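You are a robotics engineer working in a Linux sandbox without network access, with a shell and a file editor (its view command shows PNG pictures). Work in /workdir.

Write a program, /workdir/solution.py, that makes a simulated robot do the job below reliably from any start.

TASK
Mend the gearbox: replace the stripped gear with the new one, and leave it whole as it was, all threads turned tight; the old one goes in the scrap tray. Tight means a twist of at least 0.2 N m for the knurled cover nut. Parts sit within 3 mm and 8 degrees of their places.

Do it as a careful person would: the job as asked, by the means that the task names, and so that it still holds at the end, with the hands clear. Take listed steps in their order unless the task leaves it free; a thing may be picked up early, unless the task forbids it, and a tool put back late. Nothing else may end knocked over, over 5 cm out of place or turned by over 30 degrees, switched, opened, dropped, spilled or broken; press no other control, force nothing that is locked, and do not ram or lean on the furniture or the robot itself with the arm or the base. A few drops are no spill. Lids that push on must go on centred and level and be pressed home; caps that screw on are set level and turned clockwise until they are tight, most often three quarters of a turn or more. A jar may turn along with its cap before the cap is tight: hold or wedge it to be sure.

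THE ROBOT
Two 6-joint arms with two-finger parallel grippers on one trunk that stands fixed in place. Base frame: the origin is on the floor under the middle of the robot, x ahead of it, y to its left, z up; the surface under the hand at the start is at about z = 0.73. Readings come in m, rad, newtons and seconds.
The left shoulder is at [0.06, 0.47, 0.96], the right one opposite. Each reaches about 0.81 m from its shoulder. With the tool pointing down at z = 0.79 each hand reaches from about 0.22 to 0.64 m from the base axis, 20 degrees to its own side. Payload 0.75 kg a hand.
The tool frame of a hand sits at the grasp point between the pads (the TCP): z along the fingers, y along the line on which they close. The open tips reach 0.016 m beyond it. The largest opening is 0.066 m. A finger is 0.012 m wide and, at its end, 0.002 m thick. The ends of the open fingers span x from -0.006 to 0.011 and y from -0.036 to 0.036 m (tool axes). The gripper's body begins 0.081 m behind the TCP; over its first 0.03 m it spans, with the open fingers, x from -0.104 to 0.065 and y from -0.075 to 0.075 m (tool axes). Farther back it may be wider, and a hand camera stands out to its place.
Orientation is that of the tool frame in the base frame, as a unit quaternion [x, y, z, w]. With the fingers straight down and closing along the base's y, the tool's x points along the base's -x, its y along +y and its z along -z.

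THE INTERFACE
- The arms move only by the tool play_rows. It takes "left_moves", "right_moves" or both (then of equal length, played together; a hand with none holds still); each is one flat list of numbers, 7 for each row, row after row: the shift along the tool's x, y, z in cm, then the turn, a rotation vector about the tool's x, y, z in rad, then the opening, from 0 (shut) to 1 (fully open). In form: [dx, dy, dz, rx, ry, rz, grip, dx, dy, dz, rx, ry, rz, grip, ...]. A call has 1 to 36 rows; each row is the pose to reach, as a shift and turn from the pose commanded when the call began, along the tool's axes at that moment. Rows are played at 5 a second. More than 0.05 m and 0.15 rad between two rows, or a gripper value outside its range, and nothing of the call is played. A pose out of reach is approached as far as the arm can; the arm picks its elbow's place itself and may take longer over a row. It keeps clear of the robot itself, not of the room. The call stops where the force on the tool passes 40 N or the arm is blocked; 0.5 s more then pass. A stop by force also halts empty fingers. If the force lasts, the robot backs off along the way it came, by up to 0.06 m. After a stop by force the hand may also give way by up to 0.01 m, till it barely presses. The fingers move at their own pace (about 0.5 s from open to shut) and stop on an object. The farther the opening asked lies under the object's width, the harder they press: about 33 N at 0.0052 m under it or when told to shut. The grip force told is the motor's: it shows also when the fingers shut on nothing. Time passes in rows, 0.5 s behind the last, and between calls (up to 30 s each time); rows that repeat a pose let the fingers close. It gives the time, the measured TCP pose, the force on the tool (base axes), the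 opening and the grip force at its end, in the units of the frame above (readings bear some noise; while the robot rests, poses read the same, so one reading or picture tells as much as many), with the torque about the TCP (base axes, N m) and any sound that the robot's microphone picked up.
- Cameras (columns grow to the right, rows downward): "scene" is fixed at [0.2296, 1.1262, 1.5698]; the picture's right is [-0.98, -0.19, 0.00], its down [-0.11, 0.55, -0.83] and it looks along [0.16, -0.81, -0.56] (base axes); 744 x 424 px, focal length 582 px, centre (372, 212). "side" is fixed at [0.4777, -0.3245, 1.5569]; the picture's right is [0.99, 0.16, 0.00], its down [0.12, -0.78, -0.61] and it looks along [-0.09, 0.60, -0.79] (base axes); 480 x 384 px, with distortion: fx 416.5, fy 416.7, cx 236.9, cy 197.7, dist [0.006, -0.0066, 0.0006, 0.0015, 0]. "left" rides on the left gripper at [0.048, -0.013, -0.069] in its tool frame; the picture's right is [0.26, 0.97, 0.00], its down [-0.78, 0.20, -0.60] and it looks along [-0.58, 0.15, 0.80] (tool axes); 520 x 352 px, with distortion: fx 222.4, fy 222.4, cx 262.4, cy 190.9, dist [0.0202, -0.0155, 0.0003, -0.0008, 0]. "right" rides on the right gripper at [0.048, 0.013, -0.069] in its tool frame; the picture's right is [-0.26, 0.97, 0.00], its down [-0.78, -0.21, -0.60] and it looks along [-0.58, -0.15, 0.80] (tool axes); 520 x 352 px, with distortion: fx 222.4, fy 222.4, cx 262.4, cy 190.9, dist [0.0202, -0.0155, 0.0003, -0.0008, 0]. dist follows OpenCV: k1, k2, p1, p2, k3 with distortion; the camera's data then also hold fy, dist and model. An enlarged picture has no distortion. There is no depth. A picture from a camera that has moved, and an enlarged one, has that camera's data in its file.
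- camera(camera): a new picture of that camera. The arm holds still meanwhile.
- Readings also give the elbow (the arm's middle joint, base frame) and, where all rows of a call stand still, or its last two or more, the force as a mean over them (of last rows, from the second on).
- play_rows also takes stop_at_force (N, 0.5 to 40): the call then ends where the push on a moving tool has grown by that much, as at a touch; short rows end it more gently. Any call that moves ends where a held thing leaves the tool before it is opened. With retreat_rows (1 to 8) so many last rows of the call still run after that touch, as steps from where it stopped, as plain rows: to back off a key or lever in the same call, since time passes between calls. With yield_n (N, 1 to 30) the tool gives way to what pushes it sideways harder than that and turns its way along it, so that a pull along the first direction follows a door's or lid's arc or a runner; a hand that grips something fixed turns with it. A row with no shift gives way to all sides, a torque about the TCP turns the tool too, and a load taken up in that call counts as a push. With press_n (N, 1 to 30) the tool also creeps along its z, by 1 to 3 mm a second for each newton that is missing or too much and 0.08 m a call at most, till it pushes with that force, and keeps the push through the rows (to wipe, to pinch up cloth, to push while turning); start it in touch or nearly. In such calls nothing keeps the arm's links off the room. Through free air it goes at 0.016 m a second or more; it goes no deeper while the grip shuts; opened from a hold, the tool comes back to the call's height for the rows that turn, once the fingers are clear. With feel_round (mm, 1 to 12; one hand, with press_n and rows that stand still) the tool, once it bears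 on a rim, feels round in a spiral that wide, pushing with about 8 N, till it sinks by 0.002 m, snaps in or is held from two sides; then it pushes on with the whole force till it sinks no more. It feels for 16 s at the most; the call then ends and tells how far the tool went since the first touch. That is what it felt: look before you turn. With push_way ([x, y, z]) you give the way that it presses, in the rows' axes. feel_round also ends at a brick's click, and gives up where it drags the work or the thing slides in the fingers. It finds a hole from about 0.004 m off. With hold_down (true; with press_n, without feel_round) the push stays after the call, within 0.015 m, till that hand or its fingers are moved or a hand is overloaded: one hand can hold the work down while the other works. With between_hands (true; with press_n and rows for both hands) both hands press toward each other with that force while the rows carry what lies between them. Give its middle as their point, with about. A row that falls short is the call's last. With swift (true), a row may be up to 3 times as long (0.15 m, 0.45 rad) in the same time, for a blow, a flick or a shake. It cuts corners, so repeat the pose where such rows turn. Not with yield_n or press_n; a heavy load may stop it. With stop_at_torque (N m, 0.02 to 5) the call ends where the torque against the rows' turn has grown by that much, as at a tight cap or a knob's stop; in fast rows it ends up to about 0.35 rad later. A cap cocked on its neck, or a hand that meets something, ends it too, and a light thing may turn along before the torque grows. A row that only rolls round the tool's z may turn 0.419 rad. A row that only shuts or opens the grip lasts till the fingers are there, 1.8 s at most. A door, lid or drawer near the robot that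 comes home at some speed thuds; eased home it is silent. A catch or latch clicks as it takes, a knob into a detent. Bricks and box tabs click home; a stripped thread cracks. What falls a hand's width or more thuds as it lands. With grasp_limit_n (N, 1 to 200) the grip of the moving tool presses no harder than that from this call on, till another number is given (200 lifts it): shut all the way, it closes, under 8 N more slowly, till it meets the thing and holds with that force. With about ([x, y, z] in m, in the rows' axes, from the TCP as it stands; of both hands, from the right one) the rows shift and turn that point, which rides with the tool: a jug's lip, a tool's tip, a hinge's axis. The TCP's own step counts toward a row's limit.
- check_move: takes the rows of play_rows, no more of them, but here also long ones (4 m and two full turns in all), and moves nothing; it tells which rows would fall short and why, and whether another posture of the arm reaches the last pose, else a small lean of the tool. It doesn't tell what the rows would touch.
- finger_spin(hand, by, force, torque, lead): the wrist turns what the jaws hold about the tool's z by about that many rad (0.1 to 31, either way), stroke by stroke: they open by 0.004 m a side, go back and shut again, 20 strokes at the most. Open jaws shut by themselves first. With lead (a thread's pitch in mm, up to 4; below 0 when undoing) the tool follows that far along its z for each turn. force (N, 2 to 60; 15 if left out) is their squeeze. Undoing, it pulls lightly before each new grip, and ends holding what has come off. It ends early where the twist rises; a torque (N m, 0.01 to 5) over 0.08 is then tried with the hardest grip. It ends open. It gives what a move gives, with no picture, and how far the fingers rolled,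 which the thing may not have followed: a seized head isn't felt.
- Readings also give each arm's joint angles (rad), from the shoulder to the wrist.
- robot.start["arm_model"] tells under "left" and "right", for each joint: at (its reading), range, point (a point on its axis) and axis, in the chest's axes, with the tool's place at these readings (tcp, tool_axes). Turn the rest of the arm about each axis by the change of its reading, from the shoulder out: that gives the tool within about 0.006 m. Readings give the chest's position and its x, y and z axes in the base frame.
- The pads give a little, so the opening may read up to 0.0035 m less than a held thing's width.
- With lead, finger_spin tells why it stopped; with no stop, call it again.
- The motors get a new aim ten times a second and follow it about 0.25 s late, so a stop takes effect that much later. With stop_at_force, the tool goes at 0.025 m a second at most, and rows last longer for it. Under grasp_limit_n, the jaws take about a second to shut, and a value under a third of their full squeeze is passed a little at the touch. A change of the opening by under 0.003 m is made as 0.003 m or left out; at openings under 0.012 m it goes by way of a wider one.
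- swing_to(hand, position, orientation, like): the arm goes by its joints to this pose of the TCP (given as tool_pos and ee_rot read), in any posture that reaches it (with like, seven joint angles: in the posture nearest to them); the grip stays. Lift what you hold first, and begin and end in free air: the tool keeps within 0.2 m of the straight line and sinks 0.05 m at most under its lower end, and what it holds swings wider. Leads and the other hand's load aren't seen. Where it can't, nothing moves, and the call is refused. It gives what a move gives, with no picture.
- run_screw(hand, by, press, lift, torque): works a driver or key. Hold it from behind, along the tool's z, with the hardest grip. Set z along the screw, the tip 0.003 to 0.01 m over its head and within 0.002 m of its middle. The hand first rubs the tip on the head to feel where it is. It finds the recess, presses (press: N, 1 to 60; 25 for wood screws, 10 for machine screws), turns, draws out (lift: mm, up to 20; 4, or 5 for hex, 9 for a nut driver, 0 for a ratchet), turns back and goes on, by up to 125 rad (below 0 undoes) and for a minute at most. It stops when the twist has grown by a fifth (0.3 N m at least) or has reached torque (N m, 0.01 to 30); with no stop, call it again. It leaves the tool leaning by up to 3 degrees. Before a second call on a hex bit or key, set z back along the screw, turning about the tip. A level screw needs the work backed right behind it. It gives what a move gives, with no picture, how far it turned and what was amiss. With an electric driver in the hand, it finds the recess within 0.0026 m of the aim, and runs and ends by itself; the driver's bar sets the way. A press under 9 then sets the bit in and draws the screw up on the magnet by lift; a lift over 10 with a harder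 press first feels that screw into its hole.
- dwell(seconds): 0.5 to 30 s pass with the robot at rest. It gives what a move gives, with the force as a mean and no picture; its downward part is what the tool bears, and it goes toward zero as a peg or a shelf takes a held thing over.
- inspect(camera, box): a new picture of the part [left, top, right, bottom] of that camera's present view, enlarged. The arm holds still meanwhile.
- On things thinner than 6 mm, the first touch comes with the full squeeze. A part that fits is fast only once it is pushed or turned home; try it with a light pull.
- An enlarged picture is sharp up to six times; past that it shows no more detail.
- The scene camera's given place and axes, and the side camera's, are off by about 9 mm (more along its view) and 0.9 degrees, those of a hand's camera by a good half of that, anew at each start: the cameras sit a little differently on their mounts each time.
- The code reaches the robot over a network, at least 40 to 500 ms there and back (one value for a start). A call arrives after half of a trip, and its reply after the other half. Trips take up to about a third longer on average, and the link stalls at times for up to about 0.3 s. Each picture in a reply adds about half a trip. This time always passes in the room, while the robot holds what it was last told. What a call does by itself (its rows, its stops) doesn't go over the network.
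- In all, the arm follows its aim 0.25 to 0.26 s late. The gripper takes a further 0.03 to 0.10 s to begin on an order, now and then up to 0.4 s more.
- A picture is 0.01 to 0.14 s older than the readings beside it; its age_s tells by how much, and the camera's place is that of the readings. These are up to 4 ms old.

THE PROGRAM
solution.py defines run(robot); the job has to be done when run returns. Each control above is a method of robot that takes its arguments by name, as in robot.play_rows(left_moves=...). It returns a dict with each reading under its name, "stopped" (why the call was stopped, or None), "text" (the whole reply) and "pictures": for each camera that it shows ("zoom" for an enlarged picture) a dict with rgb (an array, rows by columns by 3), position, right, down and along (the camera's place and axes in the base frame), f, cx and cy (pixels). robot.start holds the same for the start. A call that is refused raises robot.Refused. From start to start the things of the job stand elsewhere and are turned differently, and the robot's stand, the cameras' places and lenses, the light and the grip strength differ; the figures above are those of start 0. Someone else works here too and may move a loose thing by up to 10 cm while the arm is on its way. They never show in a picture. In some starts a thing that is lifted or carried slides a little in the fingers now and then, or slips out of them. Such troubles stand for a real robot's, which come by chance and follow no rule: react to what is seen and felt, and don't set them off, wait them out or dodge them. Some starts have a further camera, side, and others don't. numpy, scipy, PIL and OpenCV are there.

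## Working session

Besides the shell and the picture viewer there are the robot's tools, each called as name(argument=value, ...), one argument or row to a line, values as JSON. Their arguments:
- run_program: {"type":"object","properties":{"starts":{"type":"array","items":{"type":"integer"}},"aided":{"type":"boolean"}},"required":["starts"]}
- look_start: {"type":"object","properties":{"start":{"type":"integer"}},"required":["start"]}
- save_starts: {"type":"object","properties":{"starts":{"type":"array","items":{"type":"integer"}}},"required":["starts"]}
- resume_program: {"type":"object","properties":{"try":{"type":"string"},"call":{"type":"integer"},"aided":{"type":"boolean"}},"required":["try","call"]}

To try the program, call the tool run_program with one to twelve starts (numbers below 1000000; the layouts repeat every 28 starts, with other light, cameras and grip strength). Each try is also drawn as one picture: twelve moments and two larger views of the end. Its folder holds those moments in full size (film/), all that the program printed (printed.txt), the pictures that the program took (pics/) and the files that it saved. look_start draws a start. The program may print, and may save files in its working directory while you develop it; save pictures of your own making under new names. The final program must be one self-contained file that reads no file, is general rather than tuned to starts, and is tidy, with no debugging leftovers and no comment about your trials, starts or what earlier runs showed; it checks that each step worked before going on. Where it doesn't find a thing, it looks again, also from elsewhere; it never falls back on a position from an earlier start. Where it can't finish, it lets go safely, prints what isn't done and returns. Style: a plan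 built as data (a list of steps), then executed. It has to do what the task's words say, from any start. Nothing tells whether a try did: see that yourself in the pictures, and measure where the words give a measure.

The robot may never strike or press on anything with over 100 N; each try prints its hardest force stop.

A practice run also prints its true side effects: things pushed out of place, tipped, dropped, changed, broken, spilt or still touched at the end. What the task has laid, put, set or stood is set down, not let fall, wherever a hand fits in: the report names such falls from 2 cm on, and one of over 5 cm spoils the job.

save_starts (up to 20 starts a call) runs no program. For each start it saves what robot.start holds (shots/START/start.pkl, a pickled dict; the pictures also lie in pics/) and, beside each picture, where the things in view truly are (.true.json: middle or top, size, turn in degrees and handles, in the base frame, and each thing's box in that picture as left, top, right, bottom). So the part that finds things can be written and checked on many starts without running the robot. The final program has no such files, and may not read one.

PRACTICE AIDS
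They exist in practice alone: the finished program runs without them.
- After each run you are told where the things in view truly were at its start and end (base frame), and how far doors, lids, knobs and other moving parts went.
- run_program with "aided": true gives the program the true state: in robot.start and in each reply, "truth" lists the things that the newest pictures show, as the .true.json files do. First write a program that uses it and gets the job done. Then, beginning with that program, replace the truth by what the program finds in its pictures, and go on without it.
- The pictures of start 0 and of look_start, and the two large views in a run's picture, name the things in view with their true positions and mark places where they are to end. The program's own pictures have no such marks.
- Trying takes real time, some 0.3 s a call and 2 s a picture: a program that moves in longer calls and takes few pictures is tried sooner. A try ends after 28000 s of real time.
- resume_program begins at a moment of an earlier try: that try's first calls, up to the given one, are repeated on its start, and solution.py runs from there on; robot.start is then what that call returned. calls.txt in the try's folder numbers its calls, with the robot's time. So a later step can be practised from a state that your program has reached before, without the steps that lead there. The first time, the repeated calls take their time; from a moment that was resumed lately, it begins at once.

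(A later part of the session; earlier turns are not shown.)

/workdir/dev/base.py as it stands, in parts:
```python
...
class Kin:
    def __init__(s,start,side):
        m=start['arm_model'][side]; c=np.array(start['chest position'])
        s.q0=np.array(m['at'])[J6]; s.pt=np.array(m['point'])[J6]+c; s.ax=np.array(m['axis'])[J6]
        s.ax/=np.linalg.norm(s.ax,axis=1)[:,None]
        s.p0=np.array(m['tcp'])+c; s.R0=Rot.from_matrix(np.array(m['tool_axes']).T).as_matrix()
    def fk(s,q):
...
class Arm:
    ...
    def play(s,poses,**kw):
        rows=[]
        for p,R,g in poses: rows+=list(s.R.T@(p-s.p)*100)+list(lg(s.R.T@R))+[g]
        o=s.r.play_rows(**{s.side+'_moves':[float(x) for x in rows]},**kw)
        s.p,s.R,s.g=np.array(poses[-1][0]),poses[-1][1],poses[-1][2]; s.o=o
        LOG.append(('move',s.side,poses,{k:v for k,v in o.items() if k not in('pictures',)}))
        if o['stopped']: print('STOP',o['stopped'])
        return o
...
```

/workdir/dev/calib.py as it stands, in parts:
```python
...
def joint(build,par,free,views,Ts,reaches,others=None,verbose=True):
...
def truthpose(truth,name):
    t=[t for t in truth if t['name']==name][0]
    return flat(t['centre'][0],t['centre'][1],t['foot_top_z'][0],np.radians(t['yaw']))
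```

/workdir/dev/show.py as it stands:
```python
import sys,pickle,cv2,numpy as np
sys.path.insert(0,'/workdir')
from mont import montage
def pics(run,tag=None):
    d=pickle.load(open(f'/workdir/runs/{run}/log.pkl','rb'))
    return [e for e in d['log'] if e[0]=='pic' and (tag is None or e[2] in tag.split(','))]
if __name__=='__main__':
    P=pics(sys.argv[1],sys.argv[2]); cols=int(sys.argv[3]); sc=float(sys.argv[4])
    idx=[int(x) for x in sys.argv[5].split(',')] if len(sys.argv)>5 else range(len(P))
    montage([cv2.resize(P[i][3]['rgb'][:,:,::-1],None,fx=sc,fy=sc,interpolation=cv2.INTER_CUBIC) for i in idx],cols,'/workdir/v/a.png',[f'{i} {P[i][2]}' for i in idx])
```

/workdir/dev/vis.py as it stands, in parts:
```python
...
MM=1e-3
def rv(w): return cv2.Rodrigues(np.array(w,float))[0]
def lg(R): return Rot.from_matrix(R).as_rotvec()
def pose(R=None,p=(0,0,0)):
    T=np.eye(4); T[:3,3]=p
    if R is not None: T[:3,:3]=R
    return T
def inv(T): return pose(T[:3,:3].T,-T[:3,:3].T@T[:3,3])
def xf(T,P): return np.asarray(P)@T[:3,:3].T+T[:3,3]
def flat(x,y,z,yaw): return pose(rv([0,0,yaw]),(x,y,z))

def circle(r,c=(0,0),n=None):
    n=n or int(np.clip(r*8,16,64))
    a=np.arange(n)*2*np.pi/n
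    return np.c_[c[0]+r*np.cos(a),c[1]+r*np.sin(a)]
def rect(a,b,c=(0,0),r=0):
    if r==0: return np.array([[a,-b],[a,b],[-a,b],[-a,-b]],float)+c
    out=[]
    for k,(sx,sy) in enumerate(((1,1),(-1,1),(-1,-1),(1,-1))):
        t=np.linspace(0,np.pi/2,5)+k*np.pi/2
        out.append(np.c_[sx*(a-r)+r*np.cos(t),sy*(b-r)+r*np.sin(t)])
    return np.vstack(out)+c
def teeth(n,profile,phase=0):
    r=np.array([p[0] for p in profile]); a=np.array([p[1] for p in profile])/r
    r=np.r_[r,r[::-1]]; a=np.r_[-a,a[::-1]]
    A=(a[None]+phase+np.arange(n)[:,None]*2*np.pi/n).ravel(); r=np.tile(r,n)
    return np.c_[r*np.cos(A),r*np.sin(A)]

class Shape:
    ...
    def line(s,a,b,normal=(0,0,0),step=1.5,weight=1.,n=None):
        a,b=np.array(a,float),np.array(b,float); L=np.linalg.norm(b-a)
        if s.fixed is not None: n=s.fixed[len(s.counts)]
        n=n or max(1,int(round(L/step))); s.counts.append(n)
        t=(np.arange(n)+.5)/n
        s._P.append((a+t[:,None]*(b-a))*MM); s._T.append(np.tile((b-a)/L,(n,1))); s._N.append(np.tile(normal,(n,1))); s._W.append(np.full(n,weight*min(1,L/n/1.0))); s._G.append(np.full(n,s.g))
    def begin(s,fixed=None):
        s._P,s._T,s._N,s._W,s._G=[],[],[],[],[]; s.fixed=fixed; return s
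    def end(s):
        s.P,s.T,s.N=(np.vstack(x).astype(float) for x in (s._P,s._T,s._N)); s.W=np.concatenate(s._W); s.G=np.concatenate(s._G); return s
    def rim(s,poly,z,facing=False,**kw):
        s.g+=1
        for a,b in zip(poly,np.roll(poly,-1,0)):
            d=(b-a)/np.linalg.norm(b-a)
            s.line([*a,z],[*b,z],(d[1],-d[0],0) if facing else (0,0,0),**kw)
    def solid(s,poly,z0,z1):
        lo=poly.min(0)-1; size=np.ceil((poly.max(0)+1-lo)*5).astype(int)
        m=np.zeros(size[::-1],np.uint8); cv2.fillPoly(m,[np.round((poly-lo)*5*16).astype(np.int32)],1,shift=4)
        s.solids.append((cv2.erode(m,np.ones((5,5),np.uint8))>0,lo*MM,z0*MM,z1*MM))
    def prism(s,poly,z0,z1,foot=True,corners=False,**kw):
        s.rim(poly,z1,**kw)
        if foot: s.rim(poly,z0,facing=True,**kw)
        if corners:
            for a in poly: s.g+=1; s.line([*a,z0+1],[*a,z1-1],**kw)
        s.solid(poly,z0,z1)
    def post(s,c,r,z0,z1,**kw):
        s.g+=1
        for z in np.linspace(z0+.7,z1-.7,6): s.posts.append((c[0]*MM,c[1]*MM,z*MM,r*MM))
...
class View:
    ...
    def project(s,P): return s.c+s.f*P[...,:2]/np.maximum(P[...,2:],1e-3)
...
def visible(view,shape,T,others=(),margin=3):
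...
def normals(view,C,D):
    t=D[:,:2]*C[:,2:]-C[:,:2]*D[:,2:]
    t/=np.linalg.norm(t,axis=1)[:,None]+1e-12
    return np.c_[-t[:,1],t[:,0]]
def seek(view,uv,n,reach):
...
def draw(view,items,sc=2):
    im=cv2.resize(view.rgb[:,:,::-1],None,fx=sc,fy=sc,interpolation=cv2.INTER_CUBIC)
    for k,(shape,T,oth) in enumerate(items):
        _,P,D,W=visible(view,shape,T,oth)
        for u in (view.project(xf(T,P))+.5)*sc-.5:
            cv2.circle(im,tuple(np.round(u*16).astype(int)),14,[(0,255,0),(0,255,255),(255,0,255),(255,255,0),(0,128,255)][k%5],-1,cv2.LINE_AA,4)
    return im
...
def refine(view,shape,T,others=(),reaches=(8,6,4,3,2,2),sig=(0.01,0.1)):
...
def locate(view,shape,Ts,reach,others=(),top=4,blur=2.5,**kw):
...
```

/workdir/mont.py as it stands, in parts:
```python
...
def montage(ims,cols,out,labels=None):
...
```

View /workdir/v/a.png

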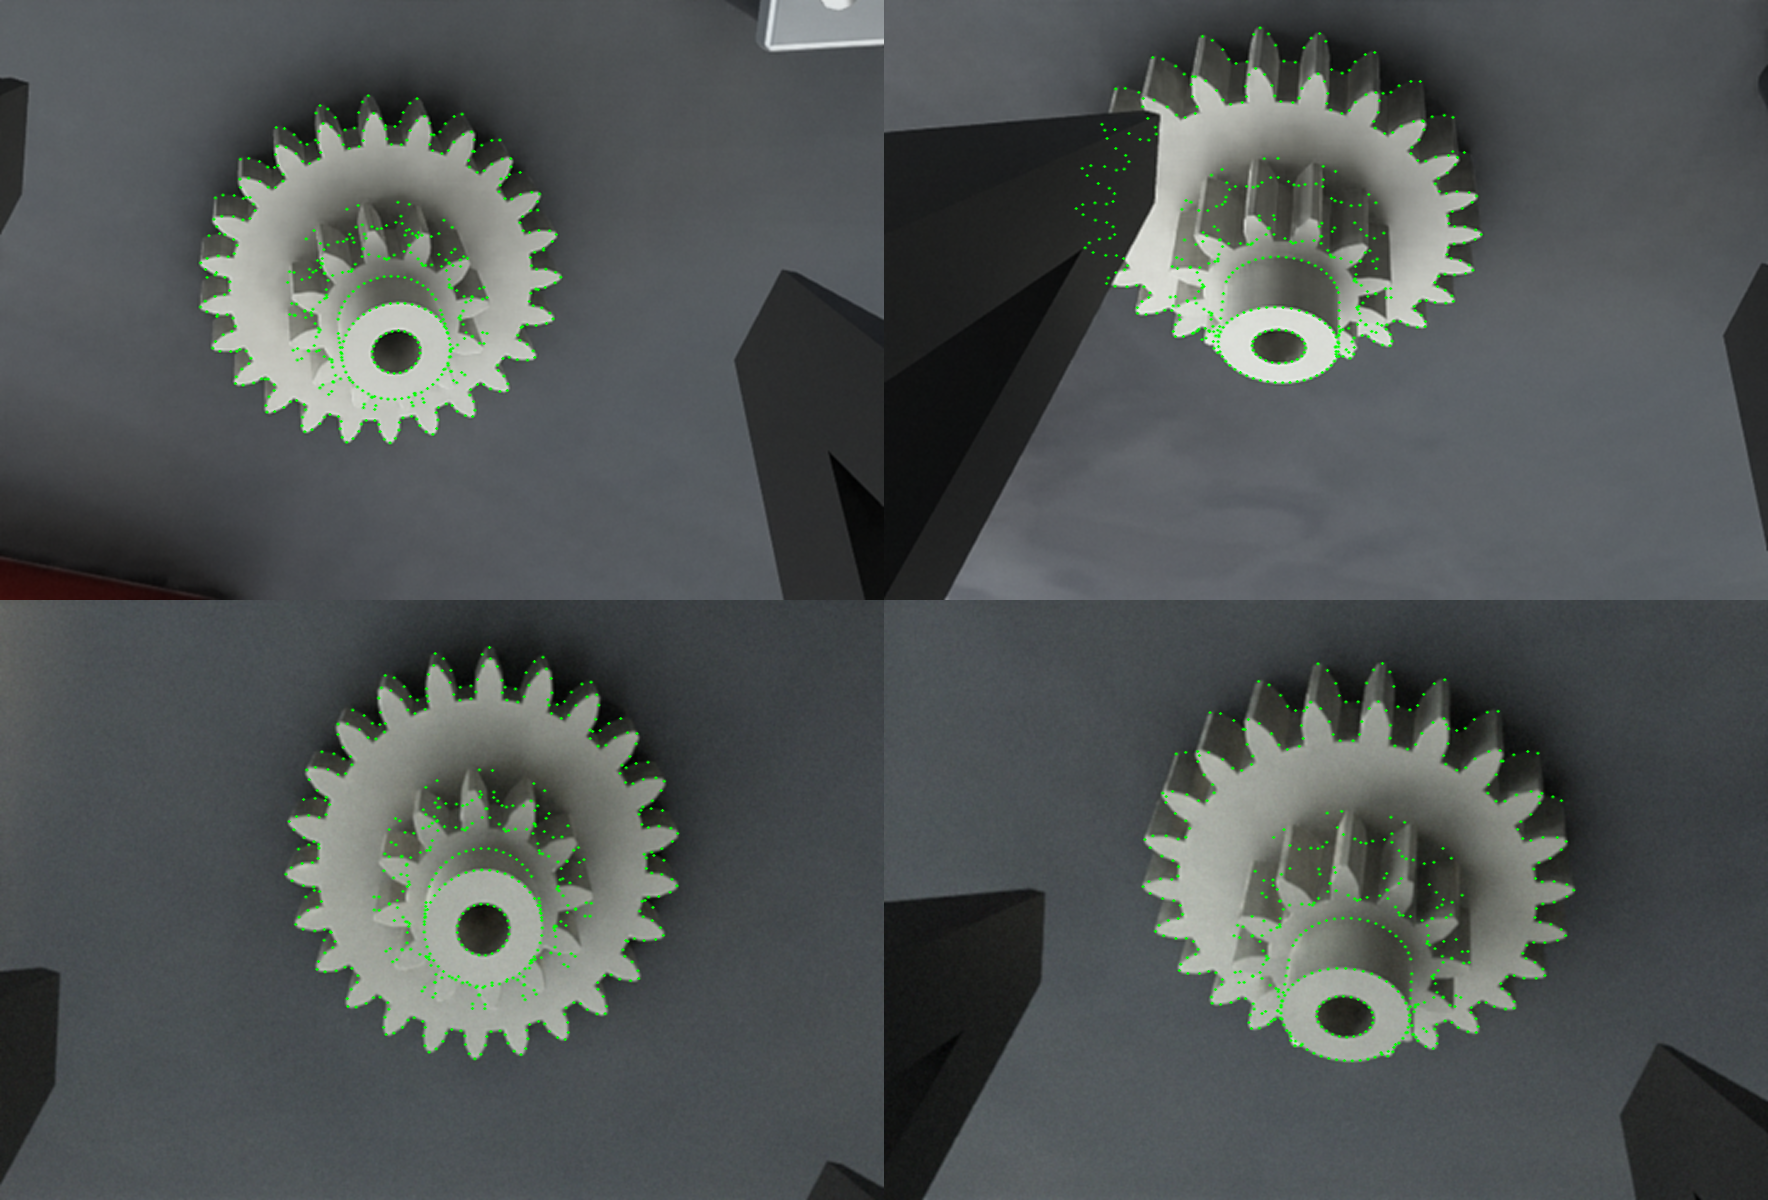

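```bash
cd /workdir/dev; cat > fitgear2.py <<'E'
from fitgear import *
import fitgear
def build(p,fixed):
    s=Shape().begin(fixed)
    s.prism(teeth(24,[(p[f'R{i}'],p[f'W{i}']) for i in range(4)]),0,p['z1'],step=.7)
    s.prism(teeth(12,[(p[f'r{i}'],p[f'w{i}']) for i in range(4)],p['ph']/12),p['z1'],p['z2'],step=.7)
    s.prism(circle(p['hub'],n=48),p['z2'],p['z3']); s.post((0,0),p['hub'],p['z2'],p['z3'])
    s.rim(circle(p['bore'],n=24),p['z3'])
    return s.end()
par.update(W1=1.6,W2=1.2,R3=25.8)
views=[];Ts=[]
for ph in (0,7.5,15,22.5):
  par['ph']=np.radians(ph)*12; sh=build(par,None)
  e=pics('005_start4','Nz')[0]; v=View(e[3]); T=inv(v.T)@truthpose(e[5],'new gear')
  T2,q=locate(v,sh,[T@flat(0,0,z,np.radians(a)) for a in range(0,30,3) for z in (-.008,-.004,0,.004,.008)],110)
  print(ph,q,np.degrees(lg((inv(T)@T2)[:3,:3])))
  views.append((q,ph))
par['ph']=np.radians(max(views)[1])*12; sh=build(par,None); views=[]
for run in ('005_start0','005_start4','005_start22'):
    for e in pics(run,'Nz'):
        v=View(e[3]); T=inv(v.T)@truthpose(e[5],'new gear')
        T2,q=locate(v,sh,[T@flat(0,0,z,np.radians(a)) for a in range(0,30,3) for z in (-.008,-.004,0,.004,.008)],110)
        T2,q=max((refine(v,sh,T2@flat(0,0,0,np.radians(a))) for a in (0,15)),key=lambda x:x[1])
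        print(run,round(q,2),np.degrees(lg((inv(T)@T2)[:3,:3])))
        if q>0.55: views.append(v);Ts.append(T2)
free=[k for k in par if k not in('R1','R2','r1','r2','z3')]
par,Ts=joint(build,par,free,views,Ts,[4,4,3,3,3,2,2,2,2])
E
python3 fitgear2.py
cat > fithouse.py <<'E'
from calib import *
par=dict(a=76,b=35,zd=36,zu=33,sx=70,sy=29,sr=2.7,sz=36.3,wi=63,wo=71,wb=17,zw=64,d=36,tip=1.8,zt=73,ca=74,cb=19,cr=5,zc=72,hole=3.6,n0=12.2,n1=13,nb=3.2,zn=87,hp=6,zp=63,zm=82,tm=1.8,nph=0.)
def build(p,fixed,full=True):
    s=Shape().begin(fixed)
    s.prism(rect(p['a'],p['b']),p['zu'],p['zd'],foot=False)
    for i in(-1,1):
        for j in(-1,1): s.rim(circle(p['sr'],(i*p['sx'],j*p['sy']),16),p['sz'])
        s.prism(rect((p['wo']-p['wi'])/2,p['wb'],(i*(p['wo']+p['wi'])/2,0)),p['zd'],p['zw'],corners=True)
        s.rim(circle(p['tip'],(i*p['d'],0),12),p['zt'])
        s.rim(circle(p['hole'],(i*p['d'],0),20),p['zc'])
    s.rim(circle(p['hp'],(-p['d'],0),24),p['zp']); s.post((-p['d'],0),p['hp'],48,p['zp'])
    s.rim(rect(p['ca'],p['cb'],r=p['cr']),p['zc']); s.rim(rect(p['ca'],p['cb'],r=p['cr']),p['zw'],facing=True)
    a=np.arange(48)*np.pi/24+p['nph']/13; r=np.tile([p['n1'],p['n0']],24)
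    s.prism(np.c_[r*np.cos(a),r*np.sin(a)],p['zc'],p['zn']); s.rim(circle(p['nb'],n=20),p['zn'])
    s.rim(circle(p['tm'],n=12),p['zm'])
    s.solid(circle(24,(36,0)),46,54); s.solid(circle(24),37,45)
    return s.end()
if __name__=='__main__':
    sh=build(par,None); views=[];Ts=[]
    for run in ('005_start0','005_start4','005_start22'):
        for e in pics(run,'Hz')[:6]:
            v=View(e[3]); T=inv(v.T)@truthpose(e[5],'gearbox housing')
            v.blocked=cv2.dilate((v.rgb.max(2)<45).astype(np.uint8),np.ones((5,5)))>0
            T2,q=locate(v,sh,[T@flat(0,0,z,np.radians(a)) for a in (-3,0,3) for z in (-.008,-.004,0,.004,.008)],70,reaches=(10,10,8,8,6,6,4,3))
            print(run,round(q,2),end='; ')
            views.append(v);Ts.append(T2)
    free=[k for k in par if k not in('a','zd','zu')]
    par,Ts=joint(build,par,free,views,Ts,[8,8,8,6,6,6,4,4,3,3,3,2,2,2,2])
    sh=build(par,None)
    montage([draw(v,[(sh,T,[])],1.7) for v,T in [list(zip(views,Ts))[i] for i in (0,4,7,9)]],2,'/workdir/v/a.png')
E
time python3 fithouse.py
```

```text
0 0.6718561886316008 [ 1.306 -0.59  23.879]
7.5 0.8188202514827906 [ 1.264 -0.629 23.874]
15 0.6726151026182164 [ 1.36  -0.412  8.88 ]
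22.5 0.8217615021362888 [ 1.331 -0.454  8.874]
005_start0 0.82 [-0.165 -1.815  5.035]
005_start0 0.82 [-0.117 -1.764  5.137]
005_start0 0.73 [ 0.012 -0.673  5.017]
005_start0 0.83 [ 2.188 -1.87   6.487]
005_start4 0.82 [ 1.326 -0.455  8.875]
005_start4 0.79 [ 1.346 -0.46   8.822]
005_start4 0.79 [ 0.744 -0.422  9.077]
005_start4 0.81 [1.861 1.461 7.265]
005_start22 0.79 [3.935 3.101 7.753]
005_start22 0.74 [3.811 2.934 8.156]
005_start22 0.78 [3.839 1.715 8.93 ]
005_start22 0.8 [1.338 2.655 9.515]
q [0.85 0.84 0.77 0.87 0.87 0.84 0.82 0.85 0.84 0.78 0.8  0.85]
{'R0': (21.62, 0.03), 'R3': (25.82, 0.04), 'W0': (1.57, 0.02), 'W1': (1.6, 0.01), 'W2': (1.24, 0.02), 'W3': (0.44, 0.02), 'r0': (9.6, 0.02), 'r3': (13.74, 0.03), 'w0': (1.55, 0.03), 'w1': (1.56, 0.02), 'w2': (1.21, 0.02), 'w3': (0.42, 0.03), 'z1': (7.93, 0.02), 'z2': (17.96, 0.02), 'hub': (7.07, 0.01), 'bore': (3.15, 0.02), 'ph': (4.72, 0.01)}
005_start0 0.59; 005_start0 0.64; 005_start0 0.62; 005_start0 0.61; 005_start0 0.49; 005_start0 0.62; 005_start4 0.49; 005_start4 0.53; 005_start4 0.59; 005_start4 0.52; 005_start4 0.59; 005_start4 0.58; 005_start22 0.56; 005_start22 0.59; 005_start22 0.65; 005_start22 0.51; 005_start22 0.53; 005_start22 0.61; q [0.81 0.83 0.8  0.84 0.8  0.83 0.79 0.75 0.8  0.74 0.79 0.81 0.74 0.73 0.77 0.72 0.75 0.79]
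{'b': (34.97, 0.02), 'sx': (69.93, 1.41), 'sy': (28.85, 1.41), 'sr': (1.43, 1.41), 'sz': (35.3, 1.41), 'wi': (65.25, 0.05), 'wo': (74.01, 0.06), 'wb': (19.93, 0.02), 'zw': (63.83, 0.06), 'd': (36.19, 0.03), 'tip': (1.91, 0.02), 'zt': (70.4, 0.09), 'ca': (74.16, 0.07), 'cb': (19.03, 0.02), 'cr': (4.91, 0.12), 'zc': (71.95, 0.07), 'hole': (3.62, 0.02), 'n0': (12.29, 0.97), 'n1': (13.09, 1.03), 'nb': (3.34, 0.04), 'zn': (86.83, 0.09), 'hp': (7.07, 0.02), 'zp': (63.32, 0.1), 'zm': (82.0, 1.41), 'tm': (1.8, 1.41), 'nph': (0.0, 0.03)}
real	0m16.547s
user	0m15.517s
sys	0m0.219s
```

View /workdir/v/a.png

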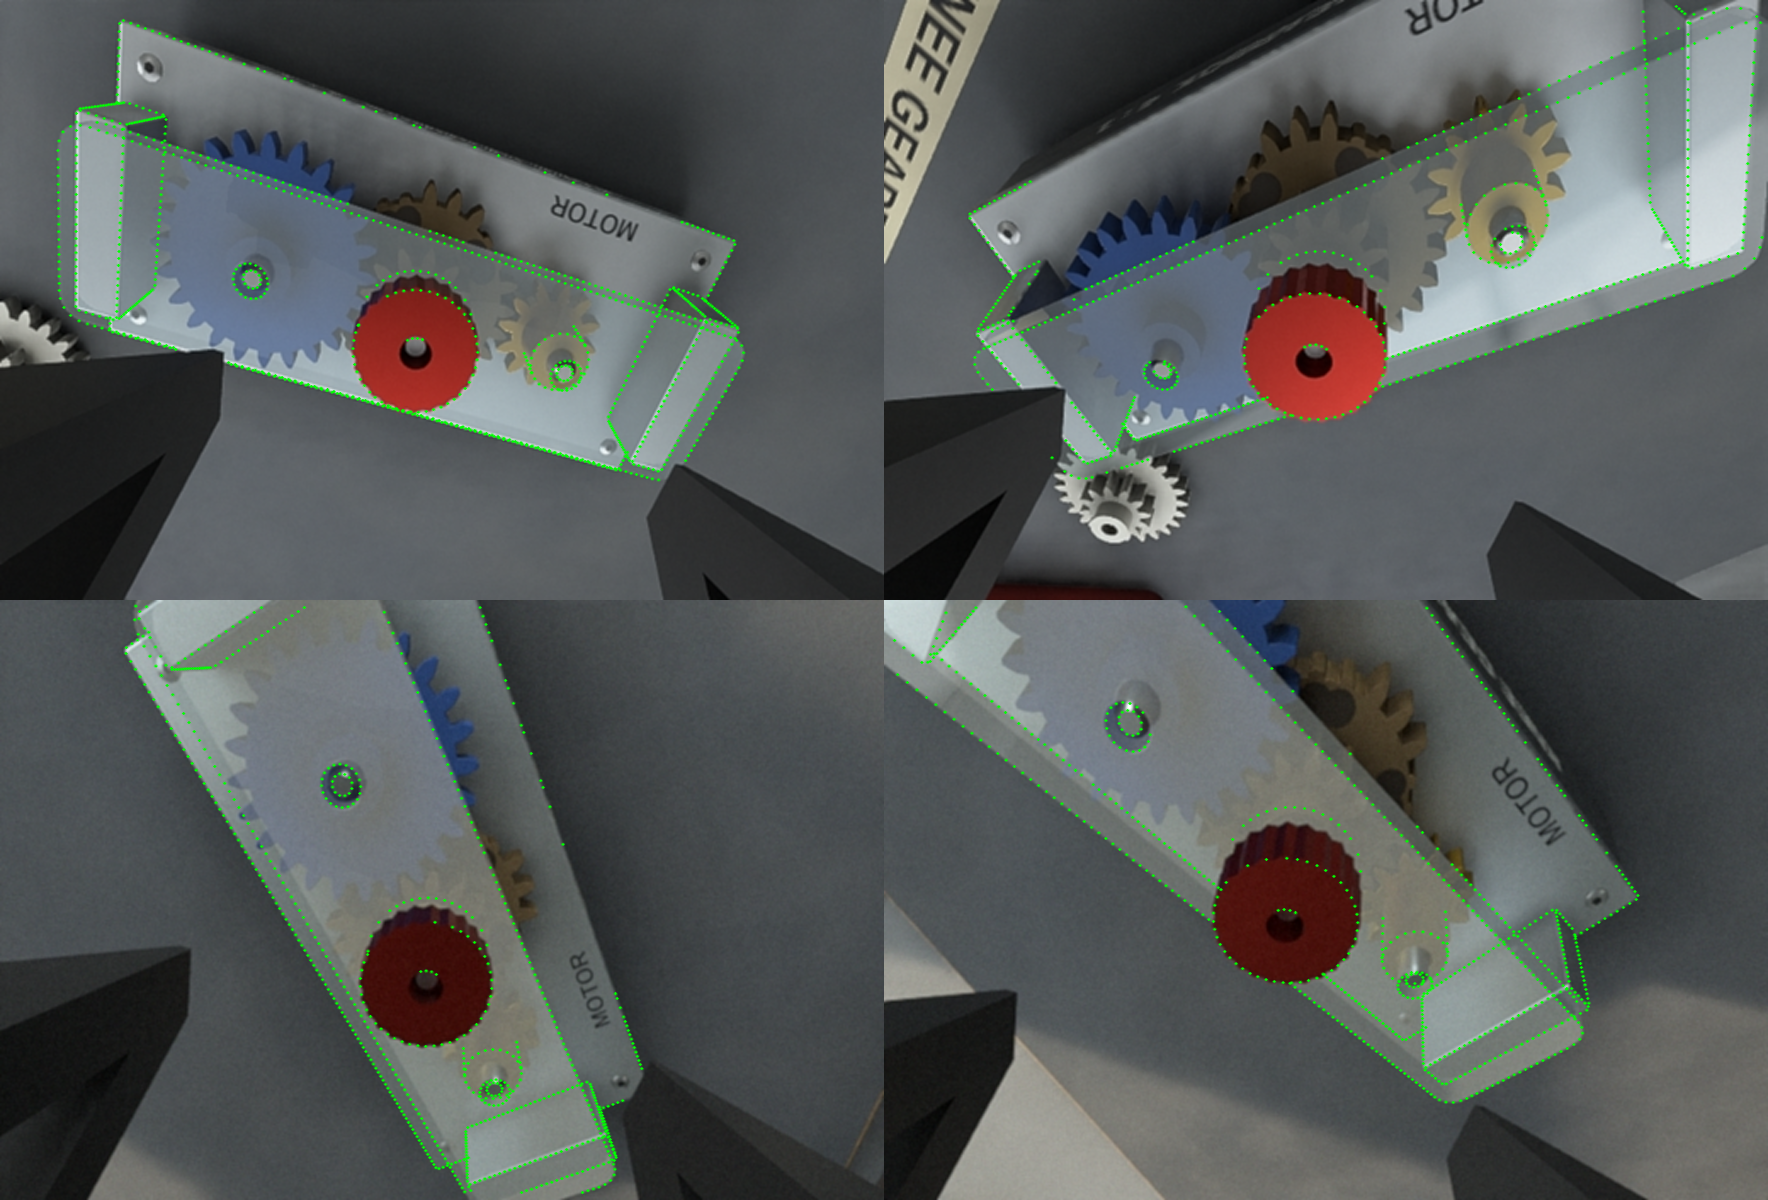

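```bash
cd /workdir/dev; cat > fingtri.py <<'E'
from calib import *
P=pics('005_start4','fingerz')
for e in P: print(e[4]['left_grip_width'],e[3]['f'],e[3]['cx'],e[3]['cy'])
ims=[]
for i in (0,2):
    im=P[i][3]['rgb'][:,:,::-1]; im=(255*(im/255.)**0.55).astype(np.uint8)
    im=cv2.resize(im,None,fx=1.8,fy=1.8,interpolation=cv2.INTER_CUBIC)
    for x in range(0,520,50): cv2.putText(im,str(x),(int(x*1.8),630),0,.4,(0,255,0)); cv2.line(im,(int(x*1.8),615),(int(x*1.8),633),(0,255,0))
    for y in range(0,352,50): cv2.putText(im,str(y),(420,int(y*1.8)),0,.4,(0,255,0)); cv2.line(im,(400,int(y*1.8)),(418,int(y*1.8)),(0,255,0))
    ims.append(im)
P=pics('005_start4','finger')
for i in (0,3):
    im=P[i][3]['rgb'][:,:,::-1]; im=(255*(im/255.)**0.55).astype(np.uint8)
    im=cv2.resize(im,None,fx=1.8,fy=1.8,interpolation=cv2.INTER_CUBIC); ims.append(im)
montage(ims,2,'../v/a.png')
e=P[0]; o=e[4]; Tt=pose(Rot.from_quat(o['left_ee_rot']).as_matrix(),o['left_tool_pos']); print(inv(Tt)@View(e[3]).T)
E
python3 fingtri.py
```

```text
0.066 447.0 260.4 178.3
0.0499 447.0 260.4 178.3
0.033 447.0 260.4 178.3
0.0169 447.0 260.4 178.3
0.0 447.0 260.4 178.3
0.0 1345.6 262.4 303.0
[[ 0.258 -0.775 -0.577  0.047]
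 [ 0.966  0.206  0.155 -0.011]
 [-0.001 -0.597  0.802 -0.07 ]
 [ 0.     0.     0.     1.   ]]
```

View /workdir/v/a.png

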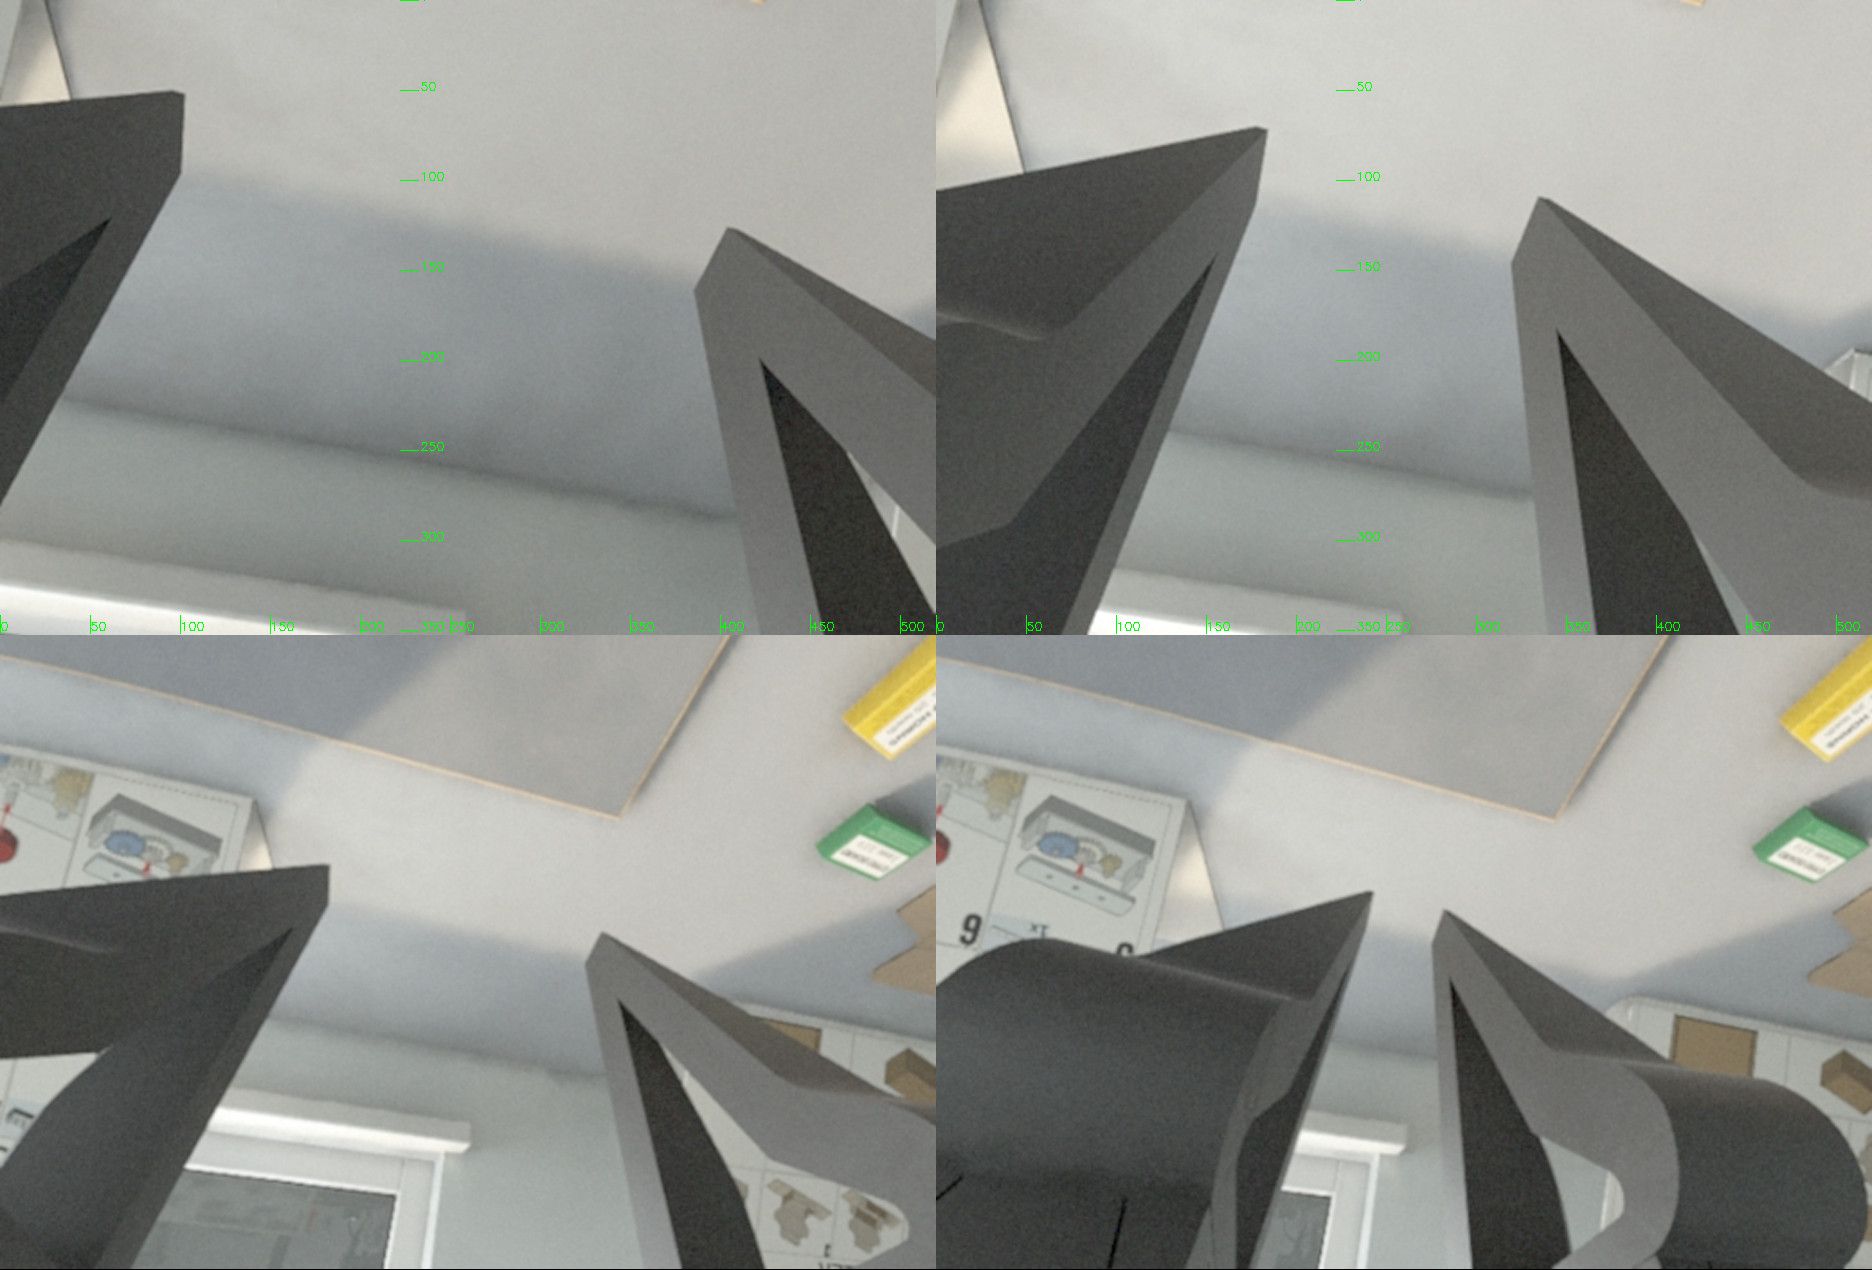

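```bash
cd /workdir/dev; cat > fingtri2.py <<'E'
from calib import *
from scipy.optimize import least_squares
P=pics('005_start4','fingerz')
e=P[0]; o=e[4]; Tt=pose(Rot.from_quat(o['left_ee_rot']).as_matrix(),o['left_tool_pos']); v=View(e[3]); Tc=inv(Tt)@v.T
g=[66,33]
pts={'A':[(0,-1,184,94),(0,1,728,228),(1,-1,1267,130),(1,1,1540,197)],'B':[(0,-1,181,172),(0,1,694,291),(1,-1,1256,207),(1,1,1511,263)],'C':[(0,-1,111,217),(0,1,760,358),(1,-1,1217,253),(1,1,1557,329)],
"A'":[(0,-1,174,91),(0,1,737,229),(1,-1,1257,127),(1,1,1548,199)]}
lines={'far':('B',[(0,-1,0,503),(0,1,760,633),(1,1,1547,633),(1,-1,1088,633)]),'near':('A',[(0,1,936,397),(1,1,1800,480),(1,-1,1075,322)]),'outer':("A'",[(0,-1,0,106),(0,1,936,340),(1,1,1872,403),(1,-1,936,191)]),
'cf':('C',[(0,1,822,633),(1,1,1597,633),(0,-1,0,403),(1,-1,1069,633)]),'cn':('C',[(0,1,936,543),(1,1,1797,633),(0,-1,0,287),(1,-1,1010,523)])}
def pr(X,i,s,dy):
    X=np.array([X[0],s*(X[1]+g[i]/2)+dy,X[2]])*MM
    return (v.project(xf(inv(Tc),X))+.5)*1.8-.5+[936*i,0]
def res(x):
    r=[];X=dict(zip(pts,x[1:13].reshape(4,3)))
    for k,obs in pts.items():
        for i,s,a,b in obs: r+=list(pr(X[k],i,s,x[0])-[a,b])
    for j,(k,(b0,obs)) in enumerate(lines.items()):
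        E=np.r_[x[13+2*j:15+2*j],-15]
        for i,s,a,b in obs:
            p,q=pr(X[b0],i,s,x[0]),pr(E,i,s,x[0]); d=(q-p)/np.linalg.norm(q-p); r.append(d[0]*(b-p[1])-d[1]*(a-p[0]))
    return r
r=least_squares(res,[0,6,0,16,-6,0,16,0,0,5,6,2,16,-6,0,15,0,15,10,-5,0,5,0])
print(r.x[0],r.x[1:13].reshape(4,3),r.x[13:].reshape(-1,2),np.std(r.fun))
# inner face outline from the wide picture
e=pics('005_start4','finger')[3]; v2=View(e[3])
import cv2
K=np.array([[e[3]['f'],0,e[3]['cx']],[0,e[3]['f'],e[3]['cy']],[0,0,1]])
for a,b in [(1445,910),(1432,945),(1450,978),(1550,1048),(1620,1075),(1665,1120),(1679,1180),(1660,1250),(1473,1269),(1443,1269),(1535,1133),(1618,1175),(1622,1215)]:
    d=Tc[:3,:3]@np.r_[cv2.undistortPoints(np.array([[[(a-936)/1.8,(b-635)/1.8]]]),K,e[3]['dist']).ravel(),1]
    t=((8.45+r.x[0]+r.x[2])*MM-Tc[1,3])/d[1]; print((a,b),(Tc[:3,3]+t*d)*1000)
E
python3 fingtri2.py
```

```text
-0.16367056484206827 [[ 6.796  0.286 17.695]
 [-2.968 -0.016 17.282]
 [ 0.208  2.128  0.127]
 [ 6.86   1.422 17.752]] [[-14.56    3.246]
 [ 13.247   3.516]
 [ 13.664  15.609]
 [ -4.482   3.259]
 [  4.117   3.288]] 2.135777750840325
(1445, 910) [ 6.908  8.572 17.234]
(1432, 945) [-3.705  8.572 17.858]
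(1450, 978) [ 4.293  8.572 -6.812]
(1550, 1048) [ 24.031   8.572 -43.567]
(1620, 1075) [ 29.769   8.572 -51.387]
(1665, 1120) [ 31.12    8.572 -55.829]
(1679, 1180) [ 29.922   8.572 -58.783]
(1660, 1250) [ 26.464   8.572 -60.98 ]
(1473, 1269) [ -0.375   8.572 -53.634]
(1443, 1269) [-10.253   8.572 -50.605]
(1535, 1133) [ 17.886   8.572 -48.594]
(1618, 1175) [ 25.718   8.572 -56.405]
(1622, 1215) [ 24.654   8.572 -58.418]
```

```bash
cd /workdir/dev; cat > fitfinger.py <<'E'
from calib import *
import pickle
par=dict(ax=5.5,ay=0.1,az=17,bx=-4.5,by=0.1,bz=17,t=1.2,fx=-14,fy=3.2,nx=13.5,ny=3.3,ox=13.6,oy=15.6,cx=0,cy=2,cz=0,ux=-4.4,uy=3.3,vx=4.2,vy=3.3)
def build(p,g,fixed=None):
    s=Shape().begin(fixed)
    for k in(-1,1):
        Y=lambda x,y,z:np.array([x,k*(g/2+y),z])
        A,B,A2,C=Y(p['ax'],p['ay'],p['az']),Y(p['bx'],p['by'],p['bz']),Y(p['ax'],p['ay']+p['t'],p['az']),Y(p['cx'],p['cy'],p['cz'])
        ext=lambda a,b,t:a+(b-a)*t
        s.line(A,B,step=.5); s.line(A,A2,step=.5)
        s.line(B,ext(B,Y(p['fx'],p['fy'],-15),1.4),step=1); s.line(A2,ext(A2,Y(p['ox'],p['oy'],-15),1.2),step=1)
        s.line(A,Y(p['nx'],p['ny'],-15),step=1,weight=.3)
        s.line(C,ext(C,Y(p['ux'],p['uy'],-15),2),step=1,weight=.5); s.line(C,ext(C,Y(p['vx'],p['vy'],-15),1.5),step=1,weight=.5)
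    return s.end()
def toolpose(o,side): return pose(Rot.from_quat(o[side+'_ee_rot']).as_matrix(),o[side+'_tool_pos'])
if __name__=='__main__':
    S=[]
    for run in ('005_start0','005_start4','005_start22'):
        E=pics(run,'fingerz')[:4]; vs=[View(e[3]) for e in E]; gs=[e[4]['left_grip_width']*1000 for e in E]
        T0=inv(vs[0].T)@toolpose(E[0][4],'left')
        T,q=locate(vs[0],build(par,gs[0]),[pose(p=(0,0,z))@T0 for z in np.arange(-.012,.013,.002)],40,reaches=(10,10,8,8,6,6,4,3),sig=(.01,.01))
        S.append([vs,gs,T,T0]); print(q)
    free=list(par); nf=len(free)
    for reach in (8,8,6,6,6,4,4,4,3,3,3,2,2,2):
        H=np.zeros((nf+18,nf+18)); H[:nf,:nf]=np.eye(nf)*.05; b=np.zeros(nf+18); qs=[]
        for si,(vs,gs,T,T0) in enumerate(S):
            sl=slice(nf+6*si,nf+6*si+6); c=T[:3,3]
            Pi=np.diag(np.repeat([.003,.005],3)**-2.); H[sl,sl]+=Pi; b[sl]+=Pi@np.r_[T0[:3,3]-c,lg(T0[:3,:3]@T[:3,:3].T)]
            for v,g in zip(vs,gs):
                sh=build(par,g); var=[build({**par,k:par[k]+.01},g,sh.counts) for k in free]
                k,P,D,W=visible(v,sh,T); C=xf(T,P); uv=v.project(C); n=normals(v,C,D@T[:3,:3].T); off,st=seek(v,uv,n,reach)
                G=np.c_[n,-(n*C[:,:2]).sum(1)/C[:,2]]*v.f/C[:,2:]
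                J=np.zeros((len(P),nf+18)); J[:,sl]=np.c_[G,np.cross(C-c,G)]; J[:,:nf]=np.array([((xf(T,s.P[k])-C)*G).sum(1)/.01 for s in var]).T
                w=W*st/(1+(off/max(.6,reach/3))**2); H+=J.T@(w[:,None]*J); b+=J.T@(w*off); qs.append((W*st*np.exp(-.5*off**2)).sum()/W.sum())
        x=np.linalg.solve(H,b)
        for k,d in zip(free,x): par[k]+=d
        for si,s in enumerate(S):
            y=x[nf+6*si:nf+6*si+6]; R=rv(y[3:]); c=s[2][:3,3]; s[2]=pose(R,c-R@c+y[:3])@s[2]
    print(np.round(qs,2)); print({k:round(float(v),2) for k,v in par.items()})
    for vs,gs,T,T0 in S: D=inv(T0)@T; print(D[:3,3]*1000,np.degrees(lg(D[:3,:3])))
    pickle.dump(par,open('fingerpar.pkl','wb'))
    montage([draw(S[a][0][b],[(build(par,S[a][1][b]),S[a][2],[])],1.4) for a,b in((0,0),(1,1),(2,2),(2,3))],2,'../v/a.png')
    out={'left':[],'right':[]}
    for s in range(28):
        d=pickle.load(open(f'../shots/{s}/start.pkl','rb'))
        for side in out:
            p=dict(d['pictures'][side]); K=np.array([[p['f'],0,p['cx']-.5],[0,p['fy'],p['cy']-.5],[0,0,1]])
            p['rgb']=cv2.undistort(p['rgb'],K,p['dist']); v=View(p); m=d['arm_model'][side]
            T0=inv(v.T)@pose(Rot.from_matrix(np.array(m['tool_axes']).T).as_matrix(),d[side+'_tool_pos'])
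            T,q=locate(v,build(par,d[side+'_grip_width']*1000),[pose(p=(0,0,z))@T0 for z in np.arange(-.014,.015,.002)],25,blur=1.5,reaches=(5,4,3,3,2,2),sig=(.01,.01))
            D=inv(T0)@T; out[side].append(np.r_[D[:3,3]*1000,np.degrees(lg(D[:3,:3])),q])
    for side in out:
        a=np.array(out[side]); print(side,'mean',a.mean(0),'median',np.median(a,0),'sd',a.std(0),'min q',a[:,6].min(),'max',np.abs(a).max(0))
E
time python3 fitfinger.py
```

```text
0.8257831713905919
0.7891428192007637
0.7383111694163258
[0.93 0.96 0.94 0.96 0.92 0.95 0.97 0.95 0.88 0.89 0.9  0.9 ]
{'ax': 9.63, 'ay': 0.06, 'az': 17.3, 'bx': -0.18, 'by': -0.06, 'bz': 16.93, 't': 1.57, 'fx': -11.68, 'fy': 3.15, 'nx': 15.84, 'ny': 3.55, 'ox': 16.11, 'oy': 16.02, 'cx': 3.41, 'cy': 1.85, 'cz': -0.54, 'ux': -1.73, 'uy': 3.29, 'vx': 6.16, 'vy': 3.39}
[-1.917 -0.896  1.667] [-0.104 -0.223  0.138]
[-2.639 -0.28   0.097] [ 0.116 -0.028  0.045]
[ 4.54   0.775 -1.789] [0.23  0.251 0.193]
left mean [-1.057 -0.239 -1.351  0.043  0.063  0.076  0.89 ] median [-1.032 -0.186 -1.442  0.005 -0.007  0.132  0.905] sd [5.101 3.528 5.131 0.388 0.402 0.371 0.079] min q 0.49537456454707746 max [12.554  8.723 12.394  0.88   1.317  0.871  0.94 ]
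right mean [-1.875 -0.282 -0.336 -0.07   0.039 -0.046  0.883] median [-2.556  0.96   0.465 -0.129  0.072 -0.033  0.895] sd [3.646 3.794 4.944 0.575 0.428 0.359 0.046] min q 0.7391746813058837 max [8.058 9.826 9.035 1.804 1.465 0.77  0.968]
real	0m17.109s
user	0m15.439s
sys	0m0.576s
```

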